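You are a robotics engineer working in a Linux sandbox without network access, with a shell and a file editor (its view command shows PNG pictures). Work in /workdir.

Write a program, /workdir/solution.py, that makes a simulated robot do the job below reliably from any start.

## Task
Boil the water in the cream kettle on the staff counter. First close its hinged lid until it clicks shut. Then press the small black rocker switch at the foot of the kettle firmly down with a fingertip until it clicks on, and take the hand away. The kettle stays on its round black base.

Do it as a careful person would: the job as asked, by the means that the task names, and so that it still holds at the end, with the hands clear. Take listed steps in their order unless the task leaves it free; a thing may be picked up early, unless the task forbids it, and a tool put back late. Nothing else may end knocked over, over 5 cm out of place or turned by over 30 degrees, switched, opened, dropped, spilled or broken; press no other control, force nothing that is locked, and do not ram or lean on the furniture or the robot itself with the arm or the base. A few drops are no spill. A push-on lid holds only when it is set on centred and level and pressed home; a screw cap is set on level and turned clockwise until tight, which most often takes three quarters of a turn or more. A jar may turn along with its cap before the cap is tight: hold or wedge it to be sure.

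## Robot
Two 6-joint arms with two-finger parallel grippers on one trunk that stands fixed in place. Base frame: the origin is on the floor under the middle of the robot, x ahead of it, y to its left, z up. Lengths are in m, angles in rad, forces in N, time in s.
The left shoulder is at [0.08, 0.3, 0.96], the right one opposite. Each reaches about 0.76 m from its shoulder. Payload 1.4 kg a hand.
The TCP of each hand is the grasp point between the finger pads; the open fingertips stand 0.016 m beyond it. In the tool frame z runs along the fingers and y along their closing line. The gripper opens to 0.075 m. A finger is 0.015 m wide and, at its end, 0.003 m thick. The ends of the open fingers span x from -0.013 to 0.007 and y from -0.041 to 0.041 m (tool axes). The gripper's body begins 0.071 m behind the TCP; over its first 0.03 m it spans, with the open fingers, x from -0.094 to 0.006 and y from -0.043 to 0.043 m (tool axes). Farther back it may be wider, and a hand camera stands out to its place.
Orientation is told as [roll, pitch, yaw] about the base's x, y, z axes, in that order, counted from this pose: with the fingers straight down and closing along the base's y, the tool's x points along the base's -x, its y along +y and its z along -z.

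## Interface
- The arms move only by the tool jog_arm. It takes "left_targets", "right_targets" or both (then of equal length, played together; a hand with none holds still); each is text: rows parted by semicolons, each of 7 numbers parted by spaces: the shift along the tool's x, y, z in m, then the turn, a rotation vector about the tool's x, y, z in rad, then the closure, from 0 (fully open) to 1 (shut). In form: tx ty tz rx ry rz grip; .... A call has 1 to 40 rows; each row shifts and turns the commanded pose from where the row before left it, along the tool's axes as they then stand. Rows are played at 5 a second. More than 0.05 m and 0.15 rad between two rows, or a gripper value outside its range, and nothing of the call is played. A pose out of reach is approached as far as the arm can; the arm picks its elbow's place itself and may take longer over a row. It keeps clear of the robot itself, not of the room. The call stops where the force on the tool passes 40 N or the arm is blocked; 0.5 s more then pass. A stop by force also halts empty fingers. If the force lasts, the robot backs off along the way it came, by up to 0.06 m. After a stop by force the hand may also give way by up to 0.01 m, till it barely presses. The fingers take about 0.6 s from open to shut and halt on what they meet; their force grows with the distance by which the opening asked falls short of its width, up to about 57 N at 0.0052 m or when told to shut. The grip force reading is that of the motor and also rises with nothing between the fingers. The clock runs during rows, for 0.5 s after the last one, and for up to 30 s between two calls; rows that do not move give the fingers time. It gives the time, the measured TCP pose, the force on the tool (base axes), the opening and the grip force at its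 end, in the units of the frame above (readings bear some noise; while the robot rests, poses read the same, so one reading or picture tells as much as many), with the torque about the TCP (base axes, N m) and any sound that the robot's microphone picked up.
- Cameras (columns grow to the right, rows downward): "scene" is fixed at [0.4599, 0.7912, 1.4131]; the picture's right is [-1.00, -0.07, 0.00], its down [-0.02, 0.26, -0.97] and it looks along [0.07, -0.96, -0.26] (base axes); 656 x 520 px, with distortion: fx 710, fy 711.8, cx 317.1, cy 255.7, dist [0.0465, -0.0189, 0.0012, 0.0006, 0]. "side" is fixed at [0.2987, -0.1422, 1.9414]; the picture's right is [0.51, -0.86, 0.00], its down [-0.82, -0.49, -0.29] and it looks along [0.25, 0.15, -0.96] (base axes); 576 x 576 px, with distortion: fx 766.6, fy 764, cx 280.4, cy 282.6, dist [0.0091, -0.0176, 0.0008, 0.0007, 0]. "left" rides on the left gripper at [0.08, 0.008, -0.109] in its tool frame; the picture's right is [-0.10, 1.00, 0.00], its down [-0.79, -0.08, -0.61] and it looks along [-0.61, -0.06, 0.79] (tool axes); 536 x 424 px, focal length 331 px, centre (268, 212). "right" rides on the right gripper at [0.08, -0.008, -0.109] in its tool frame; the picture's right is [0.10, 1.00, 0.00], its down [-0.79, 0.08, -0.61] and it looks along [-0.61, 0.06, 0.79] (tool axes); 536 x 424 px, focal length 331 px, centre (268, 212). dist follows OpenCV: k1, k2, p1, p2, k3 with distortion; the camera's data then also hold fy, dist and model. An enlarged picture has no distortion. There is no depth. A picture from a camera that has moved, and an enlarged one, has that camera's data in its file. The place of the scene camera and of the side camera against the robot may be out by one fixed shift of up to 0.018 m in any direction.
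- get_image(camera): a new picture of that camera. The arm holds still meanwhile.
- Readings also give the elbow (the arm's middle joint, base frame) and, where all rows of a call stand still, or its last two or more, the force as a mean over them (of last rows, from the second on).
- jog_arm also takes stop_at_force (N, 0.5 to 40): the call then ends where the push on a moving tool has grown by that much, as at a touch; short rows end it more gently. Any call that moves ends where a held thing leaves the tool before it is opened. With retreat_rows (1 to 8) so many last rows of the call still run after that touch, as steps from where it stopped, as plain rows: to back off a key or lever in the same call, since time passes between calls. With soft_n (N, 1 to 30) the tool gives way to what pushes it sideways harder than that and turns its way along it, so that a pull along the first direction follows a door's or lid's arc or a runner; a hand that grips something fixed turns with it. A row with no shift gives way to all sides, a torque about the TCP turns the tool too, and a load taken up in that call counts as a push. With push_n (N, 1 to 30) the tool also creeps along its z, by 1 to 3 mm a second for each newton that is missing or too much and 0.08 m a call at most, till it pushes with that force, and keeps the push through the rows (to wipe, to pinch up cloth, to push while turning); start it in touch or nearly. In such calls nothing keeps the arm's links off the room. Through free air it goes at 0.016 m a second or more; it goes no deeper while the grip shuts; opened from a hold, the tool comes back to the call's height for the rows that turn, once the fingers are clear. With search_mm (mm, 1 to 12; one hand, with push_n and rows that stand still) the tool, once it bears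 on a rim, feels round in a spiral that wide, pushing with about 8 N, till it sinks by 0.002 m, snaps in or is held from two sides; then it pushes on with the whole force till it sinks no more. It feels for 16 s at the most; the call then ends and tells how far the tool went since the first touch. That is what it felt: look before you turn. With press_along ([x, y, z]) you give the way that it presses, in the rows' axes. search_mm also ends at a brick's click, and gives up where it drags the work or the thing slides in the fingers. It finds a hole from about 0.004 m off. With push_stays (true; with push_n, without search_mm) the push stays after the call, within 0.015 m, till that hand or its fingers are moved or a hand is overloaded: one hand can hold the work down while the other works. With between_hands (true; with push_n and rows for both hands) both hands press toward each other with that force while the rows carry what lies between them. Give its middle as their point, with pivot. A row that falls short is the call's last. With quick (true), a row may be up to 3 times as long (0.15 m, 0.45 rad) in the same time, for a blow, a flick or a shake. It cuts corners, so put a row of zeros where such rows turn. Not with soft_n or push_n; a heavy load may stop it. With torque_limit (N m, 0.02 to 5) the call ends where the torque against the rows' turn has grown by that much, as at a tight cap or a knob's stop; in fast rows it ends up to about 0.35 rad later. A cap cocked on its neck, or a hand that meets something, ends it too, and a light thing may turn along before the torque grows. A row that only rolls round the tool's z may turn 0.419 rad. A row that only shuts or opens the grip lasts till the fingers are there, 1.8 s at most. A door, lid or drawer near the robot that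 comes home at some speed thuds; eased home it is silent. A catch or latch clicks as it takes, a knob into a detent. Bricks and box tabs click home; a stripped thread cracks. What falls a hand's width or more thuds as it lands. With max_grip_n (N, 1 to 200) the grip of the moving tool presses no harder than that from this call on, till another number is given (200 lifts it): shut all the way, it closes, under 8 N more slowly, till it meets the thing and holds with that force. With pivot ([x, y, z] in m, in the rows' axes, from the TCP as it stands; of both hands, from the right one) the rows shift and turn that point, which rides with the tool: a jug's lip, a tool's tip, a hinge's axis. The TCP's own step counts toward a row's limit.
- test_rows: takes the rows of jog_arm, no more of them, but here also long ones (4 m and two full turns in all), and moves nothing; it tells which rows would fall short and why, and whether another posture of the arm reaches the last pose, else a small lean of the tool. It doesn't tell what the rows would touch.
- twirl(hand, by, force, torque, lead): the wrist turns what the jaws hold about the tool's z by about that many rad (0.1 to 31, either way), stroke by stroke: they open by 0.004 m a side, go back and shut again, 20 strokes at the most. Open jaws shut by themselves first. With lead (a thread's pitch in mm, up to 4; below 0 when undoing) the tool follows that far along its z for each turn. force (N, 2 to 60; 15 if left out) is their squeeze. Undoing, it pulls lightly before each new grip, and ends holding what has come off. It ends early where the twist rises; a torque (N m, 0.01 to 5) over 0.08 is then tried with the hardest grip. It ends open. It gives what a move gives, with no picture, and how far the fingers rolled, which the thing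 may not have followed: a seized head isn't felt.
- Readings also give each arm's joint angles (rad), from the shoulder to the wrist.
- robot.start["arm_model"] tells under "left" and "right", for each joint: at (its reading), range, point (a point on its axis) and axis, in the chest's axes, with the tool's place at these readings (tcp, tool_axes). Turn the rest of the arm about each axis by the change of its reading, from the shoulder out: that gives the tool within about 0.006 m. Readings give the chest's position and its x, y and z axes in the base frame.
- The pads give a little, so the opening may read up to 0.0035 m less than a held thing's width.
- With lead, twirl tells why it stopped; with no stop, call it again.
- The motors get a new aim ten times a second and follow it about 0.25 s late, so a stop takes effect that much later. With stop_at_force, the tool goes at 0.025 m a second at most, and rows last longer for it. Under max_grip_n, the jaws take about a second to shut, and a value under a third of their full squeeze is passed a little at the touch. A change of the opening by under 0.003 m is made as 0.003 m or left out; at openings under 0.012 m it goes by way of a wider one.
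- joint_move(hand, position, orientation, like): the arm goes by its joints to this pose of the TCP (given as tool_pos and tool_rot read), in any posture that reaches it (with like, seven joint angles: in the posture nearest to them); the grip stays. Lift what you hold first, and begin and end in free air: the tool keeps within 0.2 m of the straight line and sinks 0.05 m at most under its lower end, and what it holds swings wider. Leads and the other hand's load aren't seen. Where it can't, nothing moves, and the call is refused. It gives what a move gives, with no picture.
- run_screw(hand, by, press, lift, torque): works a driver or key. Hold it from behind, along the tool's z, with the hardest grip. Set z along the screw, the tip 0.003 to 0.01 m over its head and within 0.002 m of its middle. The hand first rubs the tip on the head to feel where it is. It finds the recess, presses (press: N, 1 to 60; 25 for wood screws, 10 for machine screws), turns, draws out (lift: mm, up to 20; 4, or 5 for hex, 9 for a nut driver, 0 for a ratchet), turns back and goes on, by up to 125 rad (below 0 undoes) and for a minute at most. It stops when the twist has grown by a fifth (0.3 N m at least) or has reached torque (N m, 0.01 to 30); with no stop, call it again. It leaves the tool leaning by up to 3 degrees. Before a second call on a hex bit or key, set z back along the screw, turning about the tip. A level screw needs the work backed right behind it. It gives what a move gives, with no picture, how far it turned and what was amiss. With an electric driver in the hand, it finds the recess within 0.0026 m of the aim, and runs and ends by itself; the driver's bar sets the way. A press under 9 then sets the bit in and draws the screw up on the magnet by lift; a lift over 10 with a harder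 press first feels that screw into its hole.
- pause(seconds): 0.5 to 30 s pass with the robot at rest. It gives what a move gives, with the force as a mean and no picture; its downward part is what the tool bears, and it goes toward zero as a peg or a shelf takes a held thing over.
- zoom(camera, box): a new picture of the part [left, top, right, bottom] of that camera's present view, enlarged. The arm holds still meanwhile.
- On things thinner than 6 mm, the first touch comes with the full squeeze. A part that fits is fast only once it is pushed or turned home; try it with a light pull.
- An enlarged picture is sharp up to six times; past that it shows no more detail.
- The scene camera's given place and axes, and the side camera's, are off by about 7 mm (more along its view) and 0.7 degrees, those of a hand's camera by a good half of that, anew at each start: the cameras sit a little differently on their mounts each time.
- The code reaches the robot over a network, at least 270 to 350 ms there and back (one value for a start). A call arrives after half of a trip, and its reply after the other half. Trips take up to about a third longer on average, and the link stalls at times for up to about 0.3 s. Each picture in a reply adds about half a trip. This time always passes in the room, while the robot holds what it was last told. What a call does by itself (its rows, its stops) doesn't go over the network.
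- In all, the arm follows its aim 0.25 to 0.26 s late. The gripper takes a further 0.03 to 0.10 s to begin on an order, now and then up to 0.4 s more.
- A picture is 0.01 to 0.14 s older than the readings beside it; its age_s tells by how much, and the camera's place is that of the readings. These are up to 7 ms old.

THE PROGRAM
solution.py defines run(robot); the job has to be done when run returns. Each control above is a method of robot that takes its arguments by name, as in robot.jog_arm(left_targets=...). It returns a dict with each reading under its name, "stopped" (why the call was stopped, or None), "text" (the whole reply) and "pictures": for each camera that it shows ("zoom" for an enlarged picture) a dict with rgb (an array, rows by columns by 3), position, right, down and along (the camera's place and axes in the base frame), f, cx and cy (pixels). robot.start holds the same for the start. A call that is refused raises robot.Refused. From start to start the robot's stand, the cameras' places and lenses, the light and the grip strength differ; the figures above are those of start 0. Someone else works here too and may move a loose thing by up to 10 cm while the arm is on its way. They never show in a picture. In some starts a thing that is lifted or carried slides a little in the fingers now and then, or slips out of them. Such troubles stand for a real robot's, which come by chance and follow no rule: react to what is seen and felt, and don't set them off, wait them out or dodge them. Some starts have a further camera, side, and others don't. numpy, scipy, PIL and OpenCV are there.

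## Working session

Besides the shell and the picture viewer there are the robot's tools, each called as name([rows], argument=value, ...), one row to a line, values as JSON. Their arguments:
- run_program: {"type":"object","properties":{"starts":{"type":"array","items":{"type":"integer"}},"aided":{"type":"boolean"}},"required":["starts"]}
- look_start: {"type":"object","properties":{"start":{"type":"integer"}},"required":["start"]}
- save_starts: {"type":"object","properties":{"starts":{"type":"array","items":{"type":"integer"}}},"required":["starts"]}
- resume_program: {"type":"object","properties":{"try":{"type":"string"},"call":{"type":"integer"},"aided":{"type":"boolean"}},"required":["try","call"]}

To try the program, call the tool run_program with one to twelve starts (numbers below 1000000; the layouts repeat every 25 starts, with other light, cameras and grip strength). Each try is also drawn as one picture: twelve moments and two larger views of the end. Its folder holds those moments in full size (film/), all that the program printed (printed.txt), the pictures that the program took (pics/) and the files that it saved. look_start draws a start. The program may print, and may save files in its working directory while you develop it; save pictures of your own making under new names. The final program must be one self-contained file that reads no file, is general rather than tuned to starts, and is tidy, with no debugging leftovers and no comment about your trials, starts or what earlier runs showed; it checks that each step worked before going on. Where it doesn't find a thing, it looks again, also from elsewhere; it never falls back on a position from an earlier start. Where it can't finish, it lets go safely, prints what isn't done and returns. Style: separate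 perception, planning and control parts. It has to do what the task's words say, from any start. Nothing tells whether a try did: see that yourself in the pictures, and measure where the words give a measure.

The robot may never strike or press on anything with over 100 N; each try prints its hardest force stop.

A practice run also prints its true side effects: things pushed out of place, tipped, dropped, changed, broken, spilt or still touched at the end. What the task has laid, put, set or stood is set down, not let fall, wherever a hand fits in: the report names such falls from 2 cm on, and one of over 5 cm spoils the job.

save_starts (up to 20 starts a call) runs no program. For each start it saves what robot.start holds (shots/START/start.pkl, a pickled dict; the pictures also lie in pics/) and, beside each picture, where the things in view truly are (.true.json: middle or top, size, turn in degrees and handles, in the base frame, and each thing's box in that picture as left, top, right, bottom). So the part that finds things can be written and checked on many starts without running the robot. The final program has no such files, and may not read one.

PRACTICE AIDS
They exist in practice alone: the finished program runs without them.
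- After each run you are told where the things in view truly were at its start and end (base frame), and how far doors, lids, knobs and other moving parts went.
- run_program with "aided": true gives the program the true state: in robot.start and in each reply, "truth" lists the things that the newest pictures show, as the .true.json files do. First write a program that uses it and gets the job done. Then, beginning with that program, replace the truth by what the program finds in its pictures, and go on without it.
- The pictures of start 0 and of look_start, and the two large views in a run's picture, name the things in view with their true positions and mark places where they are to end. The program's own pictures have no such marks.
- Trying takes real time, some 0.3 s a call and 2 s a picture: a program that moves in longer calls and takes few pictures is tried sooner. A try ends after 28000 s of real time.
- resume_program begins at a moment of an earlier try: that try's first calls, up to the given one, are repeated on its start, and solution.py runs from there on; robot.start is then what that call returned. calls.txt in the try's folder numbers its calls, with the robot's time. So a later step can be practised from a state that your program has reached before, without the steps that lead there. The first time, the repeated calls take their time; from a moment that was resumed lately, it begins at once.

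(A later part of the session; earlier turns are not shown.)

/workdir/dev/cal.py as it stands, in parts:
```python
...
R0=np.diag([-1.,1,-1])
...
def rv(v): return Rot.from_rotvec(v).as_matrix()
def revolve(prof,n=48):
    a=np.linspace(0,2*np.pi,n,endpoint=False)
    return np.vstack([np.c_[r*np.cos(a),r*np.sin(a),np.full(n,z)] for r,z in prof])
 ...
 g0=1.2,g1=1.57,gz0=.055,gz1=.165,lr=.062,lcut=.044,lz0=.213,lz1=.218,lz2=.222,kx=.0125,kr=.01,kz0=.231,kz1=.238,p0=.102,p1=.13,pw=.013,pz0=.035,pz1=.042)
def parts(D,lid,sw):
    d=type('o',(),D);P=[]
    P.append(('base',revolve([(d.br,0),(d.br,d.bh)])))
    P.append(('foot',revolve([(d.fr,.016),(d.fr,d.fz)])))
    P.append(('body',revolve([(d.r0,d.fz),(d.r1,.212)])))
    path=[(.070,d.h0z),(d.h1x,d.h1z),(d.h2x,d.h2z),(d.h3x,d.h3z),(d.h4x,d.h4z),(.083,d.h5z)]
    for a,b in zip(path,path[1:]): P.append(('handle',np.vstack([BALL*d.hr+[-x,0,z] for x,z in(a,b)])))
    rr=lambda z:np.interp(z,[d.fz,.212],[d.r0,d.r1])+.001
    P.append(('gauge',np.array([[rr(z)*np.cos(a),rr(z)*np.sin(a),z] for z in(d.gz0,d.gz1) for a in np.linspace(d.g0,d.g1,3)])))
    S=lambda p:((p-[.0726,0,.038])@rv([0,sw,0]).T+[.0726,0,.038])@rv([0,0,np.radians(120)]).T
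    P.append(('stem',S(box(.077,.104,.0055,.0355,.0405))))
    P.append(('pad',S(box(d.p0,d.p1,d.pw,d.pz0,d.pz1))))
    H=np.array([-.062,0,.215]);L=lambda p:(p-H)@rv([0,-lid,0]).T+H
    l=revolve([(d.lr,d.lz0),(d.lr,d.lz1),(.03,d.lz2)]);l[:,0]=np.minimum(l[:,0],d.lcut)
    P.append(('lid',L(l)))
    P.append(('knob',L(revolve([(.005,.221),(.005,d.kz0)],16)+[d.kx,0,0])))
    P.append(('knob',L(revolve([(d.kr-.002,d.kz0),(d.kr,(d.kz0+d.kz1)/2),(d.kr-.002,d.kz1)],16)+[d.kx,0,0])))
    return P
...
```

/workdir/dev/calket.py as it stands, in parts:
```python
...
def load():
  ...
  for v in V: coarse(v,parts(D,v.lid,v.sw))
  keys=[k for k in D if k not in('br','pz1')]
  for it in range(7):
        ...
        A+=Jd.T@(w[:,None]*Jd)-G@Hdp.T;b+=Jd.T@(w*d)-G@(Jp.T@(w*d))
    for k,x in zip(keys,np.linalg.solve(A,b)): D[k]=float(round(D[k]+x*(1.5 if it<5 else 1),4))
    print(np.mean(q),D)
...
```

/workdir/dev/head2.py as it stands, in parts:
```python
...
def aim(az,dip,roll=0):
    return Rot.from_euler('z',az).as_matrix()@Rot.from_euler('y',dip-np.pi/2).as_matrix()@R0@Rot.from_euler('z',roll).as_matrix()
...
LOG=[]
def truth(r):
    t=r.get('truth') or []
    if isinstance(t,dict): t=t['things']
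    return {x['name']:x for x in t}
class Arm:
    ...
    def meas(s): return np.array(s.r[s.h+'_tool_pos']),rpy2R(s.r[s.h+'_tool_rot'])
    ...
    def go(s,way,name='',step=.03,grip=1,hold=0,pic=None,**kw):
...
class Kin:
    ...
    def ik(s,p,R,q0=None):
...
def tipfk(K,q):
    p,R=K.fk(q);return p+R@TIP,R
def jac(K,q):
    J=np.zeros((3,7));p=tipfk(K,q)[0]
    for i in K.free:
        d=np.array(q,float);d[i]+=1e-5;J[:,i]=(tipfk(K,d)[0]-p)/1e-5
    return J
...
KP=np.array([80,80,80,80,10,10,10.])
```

View /workdir/pics/a.png

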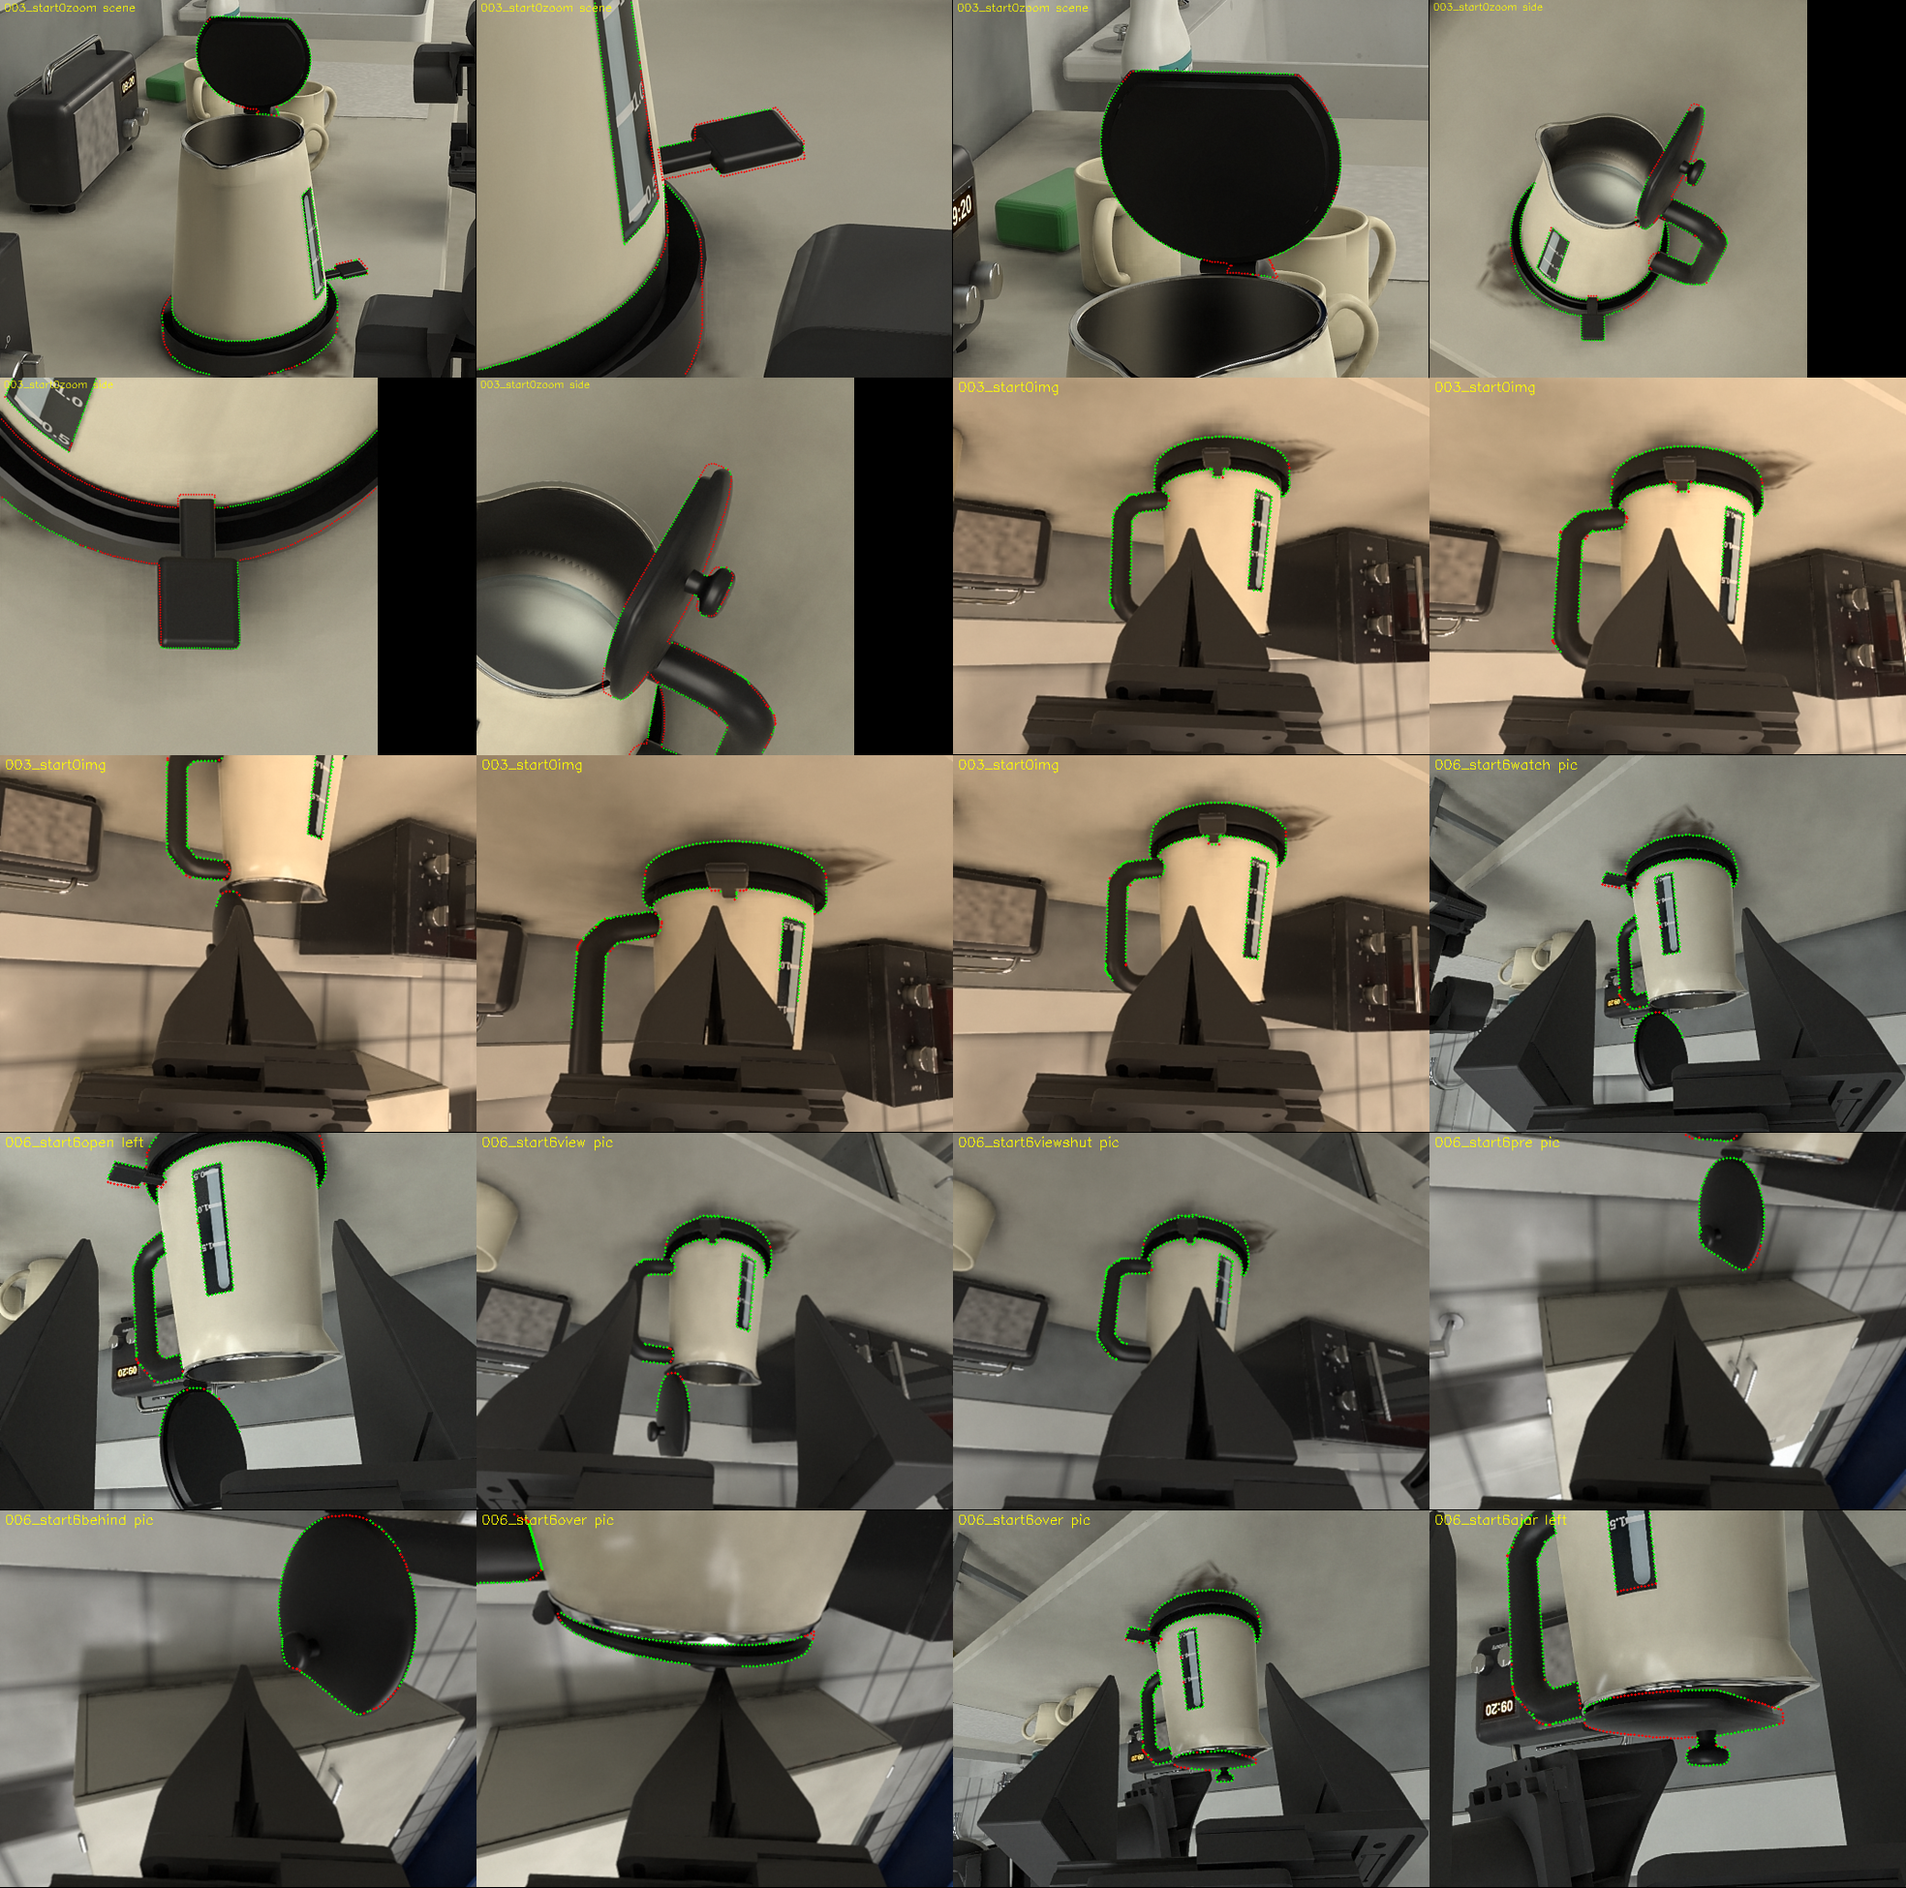

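```bash
cd /workdir/dev; python3 - <<'E'
import pickle,re
s=open('cal.py').read()
D={'br': 0.088, 'bh': 0.022, 'fr': 0.077, 'fz': 0.0323, 'r0': 0.0784, 'r1': 0.0599, 'hr': 0.0111, 'h0z': 0.1941, 'h1x': 0.1037, 'h1z': 0.1957, 'h2x': 0.121, 'h2z': 0.178, 'h3x': 0.1266, 'h3z': 0.0812, 'h4x': 0.1147, 'h4z': 0.0635, 'h5z': 0.0526, 'g0': 1.1923, 'g1': 1.5353, 'gz0': 0.0504, 'gz1': 0.1603, 'lr': 0.0583, 'lcut': 0.0424, 'lz0': 0.213, 'lz1': 0.2174, 'lz2': 0.2225, 'kx': 0.0122, 'kr': 0.0123, 'kz0': 0.2332, 'kz1': 0.2413, 'p0': 0.0981, 'p1': 0.1259, 'pw': 0.012, 'pz0': 0.035, 'pz1': 0.041,'ur':.053,'uz':.209}
s=s.replace("def parts(","D=%r\ndef parts("%D)
s=s.replace("l=revolve([(d.lr,d.lz0),(d.lr,d.lz1),(.03,d.lz2)]);l[:,0]=np.minimum(l[:,0],d.lcut)","l=revolve([(d.ur,d.uz),(d.lr,d.lz0),(d.lr,d.lz1),(.03,d.lz2)]);l[:,0]=np.minimum(l[:,0],d.lcut-.004*(np.arange(len(l))<48))")
open('cal.py','w').write(s)
s=open('calket.py').read().replace("not in('br','pz1')","not in('r0',)").replace("D[k]=float(round(D[k]+x*(1.5 if it<5 else 1),4))","D[k]=float(round(D[k]+x*(it>1),4))")
open('calket.py','w').write(s)
E
python3 calket.py | tail -2; python3 - <<'E'
from cal import *
D,V=pickle.load(open('ket.pkl','rb'))
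Q=rv([0,0,np.pi/2])
for v in V:
    if v.h and not any(k in v.name for k in('left',)) and (v.h=='right' or 'watch' in v.name):
        dR=v.R@v.R0.T; tip=v.p+dR@(v.tp-v.p0)
        print('%-26s %5s q%.2f n%3d'%(v.name,v.h,v.good.mean(),len(v.o)),'tip err mm',(Q@(tip-v.tp)*1000).round(),'rot',np.degrees(Q@Rot.from_matrix(dR).as_rotvec()).round(1))
E
```

```text
0.8411510459238658 {'br': 0.0879, 'bh': 0.0243, 'fr': 0.0766, 'fz': 0.0324, 'r0': 0.0784, 'r1': 0.0593, 'hr': 0.0111, 'h0z': 0.1938, 'h1x': 0.1035, 'h1z': 0.1956, 'h2x': 0.1206, 'h2z': 0.1777, 'h3x': 0.1259, 'h3z': 0.0821, 'h4x': 0.1146, 'h4z': 0.0642, 'h5z': 0.0533, 'g0': 1.1855, 'g1': 1.5303, 'gz0': 0.0503, 'gz1': 0.1593, 'lr': 0.0582, 'lcut': 0.0419, 'lz0': 0.2117, 'lz1': 0.2169, 'lz2': 0.2219, 'kx': 0.0128, 'kr': 0.0123, 'kz0': 0.2323, 'kz1': 0.2404, 'p0': 0.0964, 'p1': 0.1247, 'pw': 0.0124, 'pz0': 0.0358, 'pz1': 0.0395, 'ur': 0.0525, 'uz': 0.2077}
0.8430842480515591 {'br': 0.088, 'bh': 0.024, 'fr': 0.0765, 'fz': 0.0323, 'r0': 0.0784, 'r1': 0.0592, 'hr': 0.0111, 'h0z': 0.1937, 'h1x': 0.1035, 'h1z': 0.1956, 'h2x': 0.1206, 'h2z': 0.1775, 'h3x': 0.1259, 'h3z': 0.082, 'h4x': 0.1146, 'h4z': 0.0642, 'h5z': 0.0532, 'g0': 1.1853, 'g1': 1.5302, 'gz0': 0.0502, 'gz1': 0.1592, 'lr': 0.0582, 'lcut': 0.0419, 'lz0': 0.2116, 'lz1': 0.2169, 'lz2': 0.2218, 'kx': 0.0129, 'kr': 0.0123, 'kz0': 0.2322, 'kz1': 0.2403, 'p0': 0.0964, 'p1': 0.1247, 'pw': 0.0124, 'pz0': 0.0357, 'pz1': 0.0394, 'ur': 0.0524, 'uz': 0.2076}
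003_start0img              right q0.97 n263 tip err mm [-3. -5. -6.] rot [0.8 1.7 1.8]
003_start0img              right q0.94 n280 tip err mm [-3. -7. -6.] rot [0.8 1.7 1.5]
003_start0img              right q0.89 n181 tip err mm [-5. -1. -8.] rot [0.6 1.4 1.6]
003_start0img              right q0.89 n290 tip err mm [-3. -7. -7.] rot [0.4 1.7 1.1]
003_start0img              right q0.97 n269 tip err mm [-3. -4. -7.] rot [0.7 1.5 2.1]
004_start0pre pic          right q0.95 n 85 tip err mm [ -6.  -4. -10.] rot [0.6 1.8 1.3]
004_start0behind pic       right q0.80 n123 tip err mm [ -3.  -9. -13.] rot [0.4 1.7 2. ]
004_start0up pic           right q0.68 n214 tip err mm [  1.  -7. -15.] rot [-1.9  4.6  1.6]
004_start0presw pic        right q0.93 n298 tip err mm [-4. -6. -7.] rot [1.  1.3 2.2]
004_start0over pic         right q0.86 n304 tip err mm [-4. -6. -6.] rot [0.9 1.4 1.7]
004_start0away pic         right q0.95 n268 tip err mm [-3. -8. -6.] rot [0.8 1.8 2.2]
005_start0over pic         right q0.58 n205 tip err mm [  2.  -6. -14.] rot [ 1.1  2.6 -2.5]
005_start0up pic           right q0.43 n191 tip err mm [ -4.  -2. -17.] rot [-1.1 -2.6 -1.6]
005_start0presw pic        right q0.92 n305 tip err mm [-4. -4. -6.] rot [0.8 1.8 1.7]
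005_start0over pic         right q0.86 n303 tip err mm [-4. -5. -6.] rot [0.5 1.9 1.1]
005_start0away pic         right q0.95 n270 tip err mm [-3. -5. -6.] rot [0.8 2.  1.9]
005_start1over pic         right q0.59 n179 tip err mm [ 2.  4. -7.] rot [0.8 0.4 1.3]
005_start1up pic           right q0.64 n125 tip err mm [-6.  3. -7.] rot [-0.8  4.   2.2]
005_start1presw pic        right q0.91 n299 tip err mm [-7.  2. -7.] rot [ 0.3 -0.4 -0.1]
005_start1over pic         right q0.84 n307 tip err mm [-7.  3. -7.] rot [ 0.1 -0.4 -0.6]
005_start2over pic         right q0.46 n125 tip err mm [-6. -2.  1.] rot [4.  0.5 2.1]
005_start2up pic           right q0.57 n141 tip err mm [-8.  4. -3.] rot [ 0.9 -2.6  3.5]
005_start2presw pic        right q0.90 n323 tip err mm [-1.  7. -3.] rot [ 0.1 -1.4  1.1]
005_start2over pic         right q0.83 n326 tip err mm [-2.  8. -3.] rot [-0.4 -1.3  0.6]
005_start2away pic         right q0.92 n292 tip err mm [-1.  7. -3.] rot [-0.  -1.4  1. ]
006_start1watch pic         left q0.96 n215 tip err mm [ 1. -1. -9.] rot [0.8 1.9 2.4]
006_start1view pic         right q0.94 n203 tip err mm [-6.  1. -4.] rot [ 0.2 -0.3 -0.7]
006_start1viewshut pic     right q0.98 n120 tip err mm [-6.  3. -3.] rot [ 0.2 -0.1 -1. ]
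006_start1pre pic          right q0.77 n171 tip err mm [-11.  -1.  -4.] rot [0.8 1.  0. ]
006_start1behind pic       right q0.75 n222 tip err mm [ -3.   3. -10.] rot [ 2.  -1.7 -0.5]
006_start2watch pic         left q0.95 n257 tip err mm [ 6. -2. -3.] rot [ 2.9 -0.5 -1.3]
006_start2view pic         right q0.88 n231 tip err mm [ 3.  7. -2.] rot [ 0.2 -0.7  0.7]
006_start2viewshut pic     right q0.92 n192 tip err mm [ 2.  7. -2.] rot [ 0.1 -0.6  0.6]
006_start2pre pic          right q0.74 n131 tip err mm [-8.  5. -2.] rot [ 0.2 -1.8  0.2]
006_start2behind pic       right q0.70 n179 tip err mm [-4.  2. -1.] rot [ 0.3 -2.2  0.4]
006_start2over pic         right q0.66 n241 tip err mm [-3.  4. -0.] rot [-0.4 -1.8  0. ]
006_start2up pic           right q0.71 n245 tip err mm [-4.  8. -0.] rot [ 0.  -2.4  0.3]
006_start2presw pic        right q0.91 n239 tip err mm [-1.  6. -4.] rot [-0.1 -1.8  1.1]
006_start2away pic         right q0.93 n190 tip err mm [2. 8. 0.] rot [ 0.  -0.5  0.4]
006_start3watch pic         left q0.97 n279 tip err mm [-1. -9.  5.] rot [-3.9 -3.5  1.1]
006_start3view pic         right q0.96 n213 tip err mm [1. 1. 0.] rot [-1.3 -1.2  1.2]
006_start3viewshut pic     right q1.00 n204 tip err mm [2. 1. 2.] rot [-1.6 -1.1  1.3]
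006_start3pre pic          right q0.78 n111 tip err mm [-7. -3. -0.] rot [-1.2 -1.4 -0.2]
006_start3behind pic       right q0.89 n141 tip err mm [-4. -1.  1.] rot [-0.9 -0.5 -1.1]
006_start3over pic         right q0.81 n214 tip err mm [ 2. -3.  4.] rot [ 0.7 -2.3  0.6]
006_start3up pic           right q0.80 n207 tip err mm [-6.  1. -0.] rot [-1.7 -1.   1.5]
006_start3presw pic        right q0.94 n281 tip err mm [0. 2. 1.] rot [-1.8 -1.1  1.5]
006_start3away pic         right q0.98 n202 tip err mm [2. 2. 2.] rot [-1.7 -1.1  1.3]
006_start4watch pic         left q0.97 n237 tip err mm [-11.  -1.   7.] rot [-0.8 -1.1  1.8]
006_start4view pic         right q0.94 n250 tip err mm [-1. 11.  3.] rot [ 1.2 -2.9 -0.8]
006_start4viewshut pic     right q0.99 n160 tip err mm [-1. 10.  2.] rot [ 1.2 -3.  -0.6]
006_start4pre pic          right q0.81 n141 tip err mm [-13.   4.   7.] rot [ 1.7 -3.8  0.2]
006_start4behind pic       right q0.79 n173 tip err mm [-10.   1.   6.] rot [ 1.8 -7.2  0.9]
006_start5watch pic         left q0.96 n261 tip err mm [-7.  0.  3.] rot [-1.1 -0.2 -1.5]
006_start5view pic         right q0.91 n226 tip err mm [ 1. -5.  2.] rot [-0.5  1.9 -4.7]
006_start5viewshut pic     right q0.97 n156 tip err mm [ 1. -2.  0.] rot [-0.8  1.8 -4.9]
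006_start5pre pic          right q0.80 n152 tip err mm [ -4.  -2. -11.] rot [ 4.4  3.1 -2.3]
006_start5behind pic       right q0.73 n199 tip err mm [  0.  -5. -12.] rot [ 4.3 -1.2 -1.5]
006_start6watch pic         left q0.94 n270 tip err mm [-0. -2.  0.] rot [-0.8 -3.  -1.4]
006_start6view pic         right q0.93 n220 tip err mm [10.  4. -7.] rot [-0.4 -1.5  0.1]
006_start6viewshut pic     right q0.97 n216 tip err mm [10.  4. -6.] rot [-0.6 -1.3  0.1]
006_start6pre pic          right q0.87 n105 tip err mm [ 1. -0.  4.] rot [-0.6 -2.2 -0.1]
006_start6behind pic       right q0.77 n153 tip err mm [5. 2. 8.] rot [ 0.2 -0.9 -1. ]
006_start6over pic         right q0.91 n238 tip err mm [7. 1. 7.] rot [ 0.  -1.2  1.9]
006_start6up pic           right q0.90 n206 tip err mm [5. 4. 7.] rot [ 0.3 -1.8  3.7]
006_start6presw pic        right q0.92 n295 tip err mm [10.  4. -2.] rot [-0.8 -1.4  0.5]
006_start6away pic         right q0.97 n217 tip err mm [11.  3. -6.] rot [-0.6 -1.4  0.1]
```

```bash
cd /workdir; cat dev/head2.py > solution.py; cat >> solution.py <<'E'
def run(robot):
    T=truth(robot.start);b=np.array(T['kettle base']['centre']);H=np.array(T['kettle lid']['pivot'])
    def lid(a,r=.085,n=.008,x=-.022):
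        a=np.radians(a);return H+[x,r*np.cos(a)-n*np.sin(a),r*np.sin(a)+n*np.cos(a)]
    def ramp(A,name,forces,click=True):
        K=Kin(robot.start['arm_model'][A.h],np.array(robot.start['chest position']))
        q0=np.array(A.r[A.h+'_joint angles']);qc,e=K.ik(A.p,A.R,q0);J=jac(K,q0)
        for F in forces:
            q=qc+J.T@F/KP
            r=A.go([tipfk(K,q)],name+'%.1f'%-F[2],step=.008)
            print('    dq',(q-r[A.h+'_joint angles']).round(2))
            if r['stopped']: A.p,A.R=A.meas();return
            if click and 'click' in r['text']: break
        LOG.append((name+'down pic',robot.get_image(camera='scene')))
        A.go([tipfk(K,qc+J.T@F*f/KP) for f in np.linspace(1,0,5)[1:]],'release',step=.02)
    A=Arm(robot,'right');B=Arm(robot,'left')
    az=np.arctan2(b[1]+.3,b[0]-.06)+.05
    R=aim(az,np.radians(3))
    A.go([([.42,-.28,1.05],aim(.1,1.0)),([.52,b[1]-.16,1.17],R),(lid(82,.09,.05),R)],'pre')
    A.go([(lid(a),R) for a in (80,70,60)],'arc',step=.006)
    W=A
    if b[1]>.02:
        A.go([([.5,b[1]-.16,1.15],R),([.44,-.15,1.07],aim(az,.9))],'back')
        W=B;az=np.arctan2(b[1]+.03-.3,b[0]-.06);R=aim(az,np.radians(20))
        B.go([([.42,.28,1.05],aim(-.1,1.0)),([.52,.14,1.13],R)],'pre')
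    else: R=aim(az,np.radians(15))
    u=np.array([np.cos(az),np.sin(az),0])
    W.go([(lid(0,r=.088,n=.05),R)],'over',step=.02)
    W.go([(lid(0,r=.088,n=.005),R)],'touch',step=.005)
    ramp(W,'lid',[np.array([0,0,-f]) for f in range(4,31,2)],False)
    W.go([(lid(0,r=.088,n=.05),R),(lid(0,n=.05)-.13*u,R),(b-.28*u+[0,0,.2],aim(az,.96))],'up',pic=['scene'])
    S=np.array(T['kettle switch']['centre'])+[0,0,.004]
    az=np.arctan2(S[1]+.3,S[0]-.06);R2=aim(az,np.radians(48));u=np.array([np.cos(az),np.sin(az),0])
    A.go([(S-.06*u+[0,0,.10],R2),(S+[0,0,.03],R2)],'hover',step=.02)
    A.go([(S+[0,0,.0],R2)],'touch',step=.005)
    ramp(A,'sw',[u*min(.65*f,4)+[0,0,-f] for f in np.arange(1.5,14,1.5)])
    A.go([(S+[0,0,.03],R2),(S-.1*u+[0,0,.1],R2)],'away',pic=['scene'])
    for i in range(8):
        r=robot.pause(seconds=30);q=robot.get_image(camera='scene');print(r['t'],r.get('heard'),truth(q)['kettle switch']['now'],truth(q)['kettle lid']['now'])
    pickle.dump(LOG,open('log.pkl','wb'))
E
```

```text
(no output)
```

run_program(starts=[1,3], aided=true)

```text
start 1: the program ran to its end; ended at 310 s after 46 calls; force stops 0; side effects: none; picture: runs/007_start1/film.png
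truly, at the start (base frame, m): kettle lid middle [0.691, -0.003, 1.132], turned to 81.8 degrees (shut 0.0, open 82.0); kettle switch middle [0.593, -0.005, 0.898], turned to -0.0 degrees (shut 0.0, open 14.0); mug middle [0.72, -0.3, 0.907], turned -155.0 degrees; mug middle [0.72, -0.45, 0.907], turned -129.0 degrees; microwave timer dial middle [0.74, 0.427, 0.957], turned to 0.0 degrees (shut 0.0, open 300.0); kettle base middle [0.69, 0.05, 0.871], turned -90.0 degrees; microwave power dial middle [0.74, 0.427, 1.054], turned to 180.0 degrees (shut 0.0, open 180.0); kettle middle [0.69, 0.019, 0.974], turned -90.0 degrees
truly, at the end (base frame, m): kettle lid middle [0.691, 0.047, 1.075], turned to -0.0 degrees (shut 0.0, open 82.0); kettle switch middle [0.594, -0.005, 0.898], turned to 0.0 degrees (shut 0.0, open 14.0); kettle middle [0.69, 0.019, 0.974], turned -90.0 degrees; kettle base middle [0.69, 0.05, 0.871], turned -90.0 degrees; mug middle [0.72, -0.3, 0.907], turned -155.0 degrees; microwave power dial middle [0.74, 0.427, 1.054], turned to 180.0 degrees (shut 0.0, open 180.0); microwave timer dial middle [0.74, 0.427, 0.957], turned to 0.0 degrees (shut 0.0, open 300.0)
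truly, parts that move: kettle lid turns from 0 (shut) to 82 (open) degrees: 81.8 at the start, -0 to 81.8 on the way, -0 at the end; kettle switch turns from 0 (shut) to 14 (open) degrees: -0 at the start, -0 to 14 on the way, 0 at the end; microwave timer dial turns from 0 (shut) to 300 (open) degrees: 0 at the start, 0 to 0 on the way, 0 at the end; microwave power dial turns from 0 (shut) to 180 (open) degrees: 180 at the start, 180 to 180 on the way, 180 at the end
-0.0 sw 0.0 [0.69, 0.018, 0.974] -90.0 0
hover t 44.1 cmd [ 0.593 -0.005  0.932] tip [ 0.5902 -0.0082  0.9367] drot [ 0.2 -0.   0.1] F [-12.5, -7.5, -3.8] stop None {'stops so far': 1} lid None sw None None None None
touch t 46.3 cmd [ 0.593 -0.005  0.902] tip [ 0.5928 -0.0056  0.9092] drot [ 0.4 -0.4  0.1] F [1.5, 1.8, 2.5] stop None {'stops so far': 1} lid None sw None None None None
sw1.5 t 47.4 cmd [ 0.5917 -0.0057  0.8942] tip [ 0.5927 -0.0062  0.9034] drot [ 0.7 -1.   0.1] F [-5.6, -3.2, 0.4] stop None {'stops so far': 1} lid None sw None None None None
    dq [ 0.    0.03  0.   -0.02  0.02  0.    0.  ]
sw3.0 t 48.4 cmd [ 0.5903 -0.0065  0.8865] tip [ 0.593  -0.0065  0.9028] drot [ 1.1 -1.6  0.1] F [-3.1, -2.6, 1.8] stop None {'stops so far': 1} lid None sw None None None None
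    dq [ 0.    0.03  0.   -0.01  0.01  0.    0.  ]
sw4.5 t 49.4 cmd [ 0.5888 -0.0074  0.8787] tip [ 0.5927 -0.0058  0.902 ] drot [ 1.4 -2.3  0.1] F [-12.0, -6.9, 0.6] stop None {'stops so far': 1} lid None sw None None None None
    dq [ 0.    0.04  0.   -0.    0.01  0.    0.  ]
sw6.0 t 50.6 cmd [ 0.5872 -0.0083  0.871 ] tip [ 0.5932 -0.0066  0.9021] drot [ 1.8 -3.   0. ] F [2.5, 1.1, 4.6] stop None {'stops so far': 1} lid None sw None None None None
    dq [0.   0.05 0.   0.   0.01 0.01 0.  ]
sw7.5 t 51.8 cmd [ 0.5809 -0.0118  0.8599] tip [ 0.5934 -0.0069  0.9007] drot [ 2.8 -4.7  0.1] F [-7.3, -3.8, 5.6] stop None {'stops so far': 1} lid None sw None None None None
    dq [0.   0.06 0.   0.01 0.03 0.01 0.  ]
sw9.0 t 53.0 cmd [ 0.5739 -0.0156  0.8487] tip [ 0.5923 -0.0064  0.8992] drot [ 3.8 -6.6  0.1] F [-0.3, 0.0, 7.9] stop None {'stops so far': 1} lid None sw None None None None
    dq [0.   0.07 0.   0.01 0.05 0.   0.  ]
sw10.5 t 54.2 cmd [ 0.5667 -0.0197  0.8378] tip [ 0.5907 -0.0066  0.8901] drot [ 4.4 -7.6  0.1] F [-1.1, -0.9, 7.0] stop None {'heard': 'click', 'stops so far': 1} lid None sw None None None None
    dq [0.   0.06 0.   0.02 0.06 0.01 0.  ]
release t 56.4 cmd [ 0.593 -0.005  0.902] tip [ 0.5908 -0.0068  0.8935] drot [-0.4  1.   0. ] F [2.4, 1.1, -2.6] stop None {'stops so far': 1} lid None sw None None None None
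away t 58.6 cmd [ 0.5055 -0.0534  1.002 ] tip [ 0.5098 -0.0529  1.0032] drot [ 0.3 -0.3  0.1] F [7.4, 3.7, 2.9] stop None {'stops so far': 1} lid -0.0 sw 14.0 [0.69, 0.019, 0.974] -90.0 0
89.9 None 14.0 -0.0
121.2 None 14.0 -0.0
152.5 None 14.0 -0.0
183.8 click 0.0 -0.0
215.2 None 0.0 -0.0
246.6 None 0.0 -0.0
277.8 None 0.0 -0.0
309.2 None 0.0 -0.0

start 3: the program ran to its end; ended at 302 s after 46 calls; force stops 0; side effects: none; picture: runs/007_start3/film.png
truly, at the start (base frame, m): kettle lid middle [0.691, -0.103, 1.132], turned to 81.8 degrees (shut 0.0, open 82.0); kettle switch middle [0.593, -0.105, 0.898], turned to -0.0 degrees (shut 0.0, open 14.0); mug middle [0.72, -0.4, 0.907], turned -155.0 degrees; microwave timer dial middle [0.74, 0.326, 0.957], turned to 0.0 degrees (shut 0.0, open 300.0); kettle middle [0.69, -0.081, 0.974], turned -90.0 degrees; kettle base middle [0.69, -0.05, 0.871], turned -90.0 degrees; microwave power dial middle [0.74, 0.326, 1.054], turned to 180.0 degrees (shut 0.0, open 180.0); mug middle [0.72, -0.55, 0.907], turned -129.0 degrees; spoon drawer middle [0.718, 0.5, 0.718], slid to 0.0 (shut 0.0, open 0.36)
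truly, at the end (base frame, m): kettle lid middle [0.691, -0.053, 1.075], turned to -0.0 degrees (shut 0.0, open 82.0); kettle switch middle [0.593, -0.106, 0.898], turned to 0.0 degrees (shut 0.0, open 14.0); kettle middle [0.69, -0.081, 0.974], turned -90.0 degrees; kettle base middle [0.69, -0.05, 0.871], turned -90.0 degrees; microwave timer dial middle [0.74, 0.326, 0.957], turned to 0.0 degrees (shut 0.0, open 300.0); mug middle [0.72, -0.4, 0.907], turned -155.0 degrees; microwave power dial middle [0.74, 0.326, 1.054], turned to 180.0 degrees (shut 0.0, open 180.0); spoon drawer middle [0.718, 0.5, 0.718], slid to 0.0 (shut 0.0, open 0.36)
truly, parts that move: kettle lid turns from 0 (shut) to 82 (open) degrees: 81.8 at the start, -0 to 81.8 on the way, -0 at the end; kettle switch turns from 0 (shut) to 14 (open) degrees: -0 at the start, -0 to -0 on the way, 0 at the end; microwave timer dial turns from 0 (shut) to 300 (open) degrees: 0 at the start, 0 to 0 on the way, 0 at the end; microwave power dial turns from 0 (shut) to 180 (open) degrees: 180 at the start, 180 to 180 on the way, 180 at the end; spoon drawer slides from 0 (shut) to 360 (open) mm: 0 at the start, 0 to 0 on the way, 0 at the end
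rot [-2.1  3.6 -0. ] F [-1.2, -0.8, 2.9] stop None {'stops so far': 1} lid None sw None None None None
    dq [ 0.    0.04  0.   -0.05 -0.05 -0.01  0.01]
sw3.0 t 39.5 cmd [ 0.5922 -0.1051  0.8908] tip [ 0.5701 -0.1171  0.8831] drot [-2.2  3.9 -0. ] F [-6.5, -2.7, 0.5] stop None {'stops so far': 1} lid None sw None None None None
    dq [ 0.    0.03  0.   -0.05 -0.06 -0.01  0.01]
sw4.5 t 40.5 cmd [ 0.5917 -0.1051  0.8852] tip [ 0.5705 -0.1174  0.8784] drot [-2.2  3.7 -0.1] F [-3.2, -1.1, 1.0] stop None {'stops so far': 1} lid None sw None None None None
    dq [ 0.    0.03  0.   -0.05 -0.06 -0.01  0.01]
sw6.0 t 41.6 cmd [ 0.5912 -0.1052  0.8796] tip [ 0.5695 -0.1172  0.8742] drot [-2.2  3.7  0. ] F [-0.8, -0.6, 1.9] stop None {'stops so far': 1} lid None sw None None None None
    dq [ 0.    0.04  0.   -0.05 -0.06 -0.01  0.01]
sw7.5 t 42.8 cmd [ 0.5853 -0.1073  0.87  ] tip [ 0.5652 -0.1193  0.8652] drot [-1.9  3.3  0. ] F [0.1, -0.4, 1.0] stop None {'stops so far': 1} lid None sw None None None None
    dq [ 0.    0.04  0.   -0.05 -0.05 -0.01  0.01]
sw9.0 t 44.0 cmd [ 0.5787 -0.1097  0.8601] tip [ 0.5619 -0.1203  0.8603] drot [-1.6  2.4  0. ] F [-1.9, -1.6, 2.5] stop None {'stops so far': 1} lid None sw None None None None
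    dq [ 0.    0.04  0.   -0.05 -0.04 -0.01  0.01]
sw10.5 t 45.2 cmd [ 0.5718 -0.1121  0.8506] tip [ 0.5618 -0.1215  0.8597] drot [-1.   0.7 -0. ] F [-7.6, -2.6, 2.1] stop None {'stops so far': 1} lid None sw None None None None
    dq [ 0.01  0.05  0.   -0.04 -0.03 -0.01  0.01]
sw12.0 t 46.4 cmd [ 0.5648 -0.1147  0.8413] tip [ 0.5616 -0.1213  0.8594] drot [-0.3 -1.2 -0. ] F [3.4, 2.4, 6.8] stop None {'stops so far': 1} lid None sw None None None None
    dq [ 0.    0.06  0.   -0.03 -0.01 -0.01  0.01]
sw13.5 t 47.6 cmd [ 0.5576 -0.1173  0.8323] tip [ 0.5611 -0.1204  0.8592] drot [ 0.3 -3.1 -0.1] F [3.8, 1.4, 8.1] stop None {'stops so far': 1} lid None sw None None None None
    dq [ 0.    0.07  0.   -0.03  0.01 -0.01  0.01]
release t 49.6 cmd [ 0.593 -0.105  0.902] tip [ 0.569  -0.1185  0.8767] drot [-2.6  5.6 -0.1] F [-2.3, -0.3, -2.6] stop None {'stops so far': 1} lid None sw None None None None
away t 51.8 cmd [ 0.4991 -0.1394  1.002 ] tip [ 0.4924 -0.145   0.9955] drot [-2.1  4.2  0.1] F [4.6, 2.5, 0.7] stop None {'stops so far': 1} lid -0.0 sw 0.0 [0.69, -0.081, 0.974] -90.0 0
83.1 None 0.0 -0.0
114.3 None 0.0 -0.0
145.6 None 0.0 -0.0
176.8 None 0.0 -0.0
208.1 None 0.0 -0.0
239.3 None 0.0 -0.0
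270.5 None 0.0 -0.0
301.8 None 0.0 -0.0
```

```bash
cd /workdir; for d in $(ls -d runs/* | tail -2); do echo $d; sed -n '/^over/,/^up/p' $d/printed.txt | sed 's/lid None.*//; s/cmd \[[^]]*\]//' | cut -c1-250 | awk '/^    dq/{print p, $0; p=""; next} {if(p)print p; p=$0} END{print p}'; done
```

```text
runs/007_start1
over t 19.0  tip [0.6661 0.078  1.131 ] drot [-0.1 -0.7 -0.1] F [-9.6, 4.9, -4.7] stop None {} 
touch t 21.9  tip [0.6751 0.0738 1.0973] drot [-0.9 -3.1 -0.1] F [9.0, -3.1, 4.7] stop None {} 
lid4.0 t 24.1  tip [0.673  0.0772 1.0941] drot [ -3.5 -10.5   0.5] F [6.1, -2.4, 6.8] stop None {}      dq [ 0.    0.03  0.    0.04  0.12 -0.01  0.  ]
lid6.0 t 25.8  tip [0.6726 0.078  1.0919] drot [ -4.8 -14.2   0.8] F [-0.7, 1.8, 6.3] stop None {}      dq [ 0.    0.05  0.    0.04  0.17 -0.01  0.  ]
lid8.0 t 27.4  tip [0.6727 0.081  1.0894] drot [ -5.9 -17.7   1.2] F [3.3, 0.6, 9.8] stop None {}      dq [ 0.    0.07  0.    0.05  0.21 -0.02  0.  ]
lid10.0 t 28.8  tip [0.6712 0.0829 1.0843] drot [ -6.8 -20.9   1.4] F [2.0, -0.2, 11.7] stop None {'heard': 'click'}      dq [ 0.    0.08  0.    0.06  0.24 -0.03  0.  ]
lid12.0 t 30.2  tip [0.6679 0.0901 1.0726] drot [ -6.9 -22.8   1.8] F [1.1, 0.7, 13.0] stop None {}      dq [ 0.01  0.1   0.    0.06  0.26 -0.03  0.01]
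lid14.0 t 31.7  tip [0.6677 0.09   1.0715] drot [ -8.2 -26.4   1.8] F [3.0, 0.6, 14.4] stop None {}      dq [ 0.01  0.11  0.    0.08  0.29 -0.03  0.01]
lid16.0 t 33.1  tip [0.6672 0.0901 1.0696] drot [ -9.5 -30.3   1.7] F [-2.3, 1.1, 14.4] stop None {}      dq [ 0.01  0.13  0.    0.09  0.34 -0.03  0.01]
lid18.0 t 34.6  tip [0.6666 0.0896 1.0664] drot [-10.8 -33.8   1.6] F [2.1, 0.6, 18.3] stop None {}      dq [ 0.01  0.14  0.    0.1   0.38 -0.03  0.01]
lid20.0 t 36.5  tip [0.6715 0.0919 1.081 ] drot [-12.7 -40.8   2.1] F [-10.8, 4.3, -4.2] stop stopped in row 3 (left hand): the arm was blocked (hand on something outside); the commanded pose is now the measured one {'stops so far': 1, 'stopped in ro     dq [ 0.01  0.17  0.    0.1   0.47 -0.04  0.01]
up t 39.9  tip [0.4205 0.1446 1.0703] drot [ 0.7  3.  -0.7] F [-1.9, 0.3, -3.0] stop None {'stops so far': 1} lid -0.0 sw 0.0 [0.69, 0.018, 0.974] -90.0 0
runs/007_start3
over t 10.1  tip [ 0.6665 -0.0273  1.131 ] drot [-0.  -0.6  0. ] F [-10.6, -6.1, -6.4] stop None {} 
touch t 12.9  tip [ 0.6707 -0.0234  1.0876] drot [ 0.4 -1.6  0.1] F [12.2, 5.2, 5.4] stop None {} 
lid4.0 t 15.1  tip [ 0.668  -0.0217  1.0838] drot [ 3.9 -8.7  0.3] F [0.8, -0.5, 3.2] stop None {}      dq [-0.    0.04  0.    0.02  0.11  0.    0.  ]
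lid6.0 t 16.9  tip [ 0.6673 -0.0223  1.0822] drot [  5.5 -12.    0.6] F [-3.8, -0.8, 3.6] stop None {}      dq [-0.    0.05  0.    0.04  0.14  0.01  0.  ]
lid8.0 t 18.5  tip [ 0.6653 -0.0204  1.08  ] drot [  7.2 -15.5   0.9] F [-6.0, -2.6, 5.9] stop None {}      dq [-0.    0.07  0.    0.06  0.18  0.01  0.  ]
lid10.0 t 20.1  tip [ 0.6642 -0.019   1.0779] drot [  9.1 -19.2   0.9] F [2.6, 1.6, 10.6] stop None {}      dq [-0.01  0.08  0.    0.06  0.23  0.01 -0.  ]
lid12.0 t 21.8  tip [ 0.6631 -0.0181  1.0734] drot [ 10.6 -22.4   1.1] F [-0.5, 0.9, 11.3] stop None {'heard': 'click'}      dq [-0.01  0.1   0.    0.07  0.27  0.01 -0.  ]
lid14.0 t 23.4  tip [ 0.6631 -0.0182  1.0725] drot [ 12.5 -26.5   1.2] F [1.1, 2.2, 14.4] stop None {}      dq [-0.01  0.11  0.    0.07  0.32  0.01  0.  ]
lid16.0 t 25.0  tip [ 0.6625 -0.0182  1.0688] drot [ 14.  -29.8   1.1] F [-0.1, 1.1, 16.3] stop None {}      dq [-0.01  0.13  0.    0.09  0.36  0.01  0.  ]
lid18.0 t 26.4  tip [ 0.6625 -0.0185  1.0673] drot [ 15.6 -33.4   1.2] F [-1.7, 0.2, 16.1] stop None {}      dq [-0.01  0.14  0.    0.11  0.39  0.01  0.  ]
lid20.0 t 28.3  tip [ 0.6678 -0.0142  1.0892] drot [ 19.8 -41.5   1.3] F [-6.9, -3.1, -2.0] stop stopped in row 3 (right hand): the arm was blocked (hand on something outside); the commanded pose is now the measured one {'stops so far': 1, 'stopped i     dq [-0.01  0.17  0.    0.11  0.52  0.02 -0.  ]
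up t 31.7  tip [ 0.4272 -0.167   1.0723] drot [-2.2  4.1 -0.4] F [-2.0, -0.3, -2.5] stop None {'stops so far': 1} lid -0.0 sw 0.0 [0.69, -0.081, 0.974] -90.0 0
```

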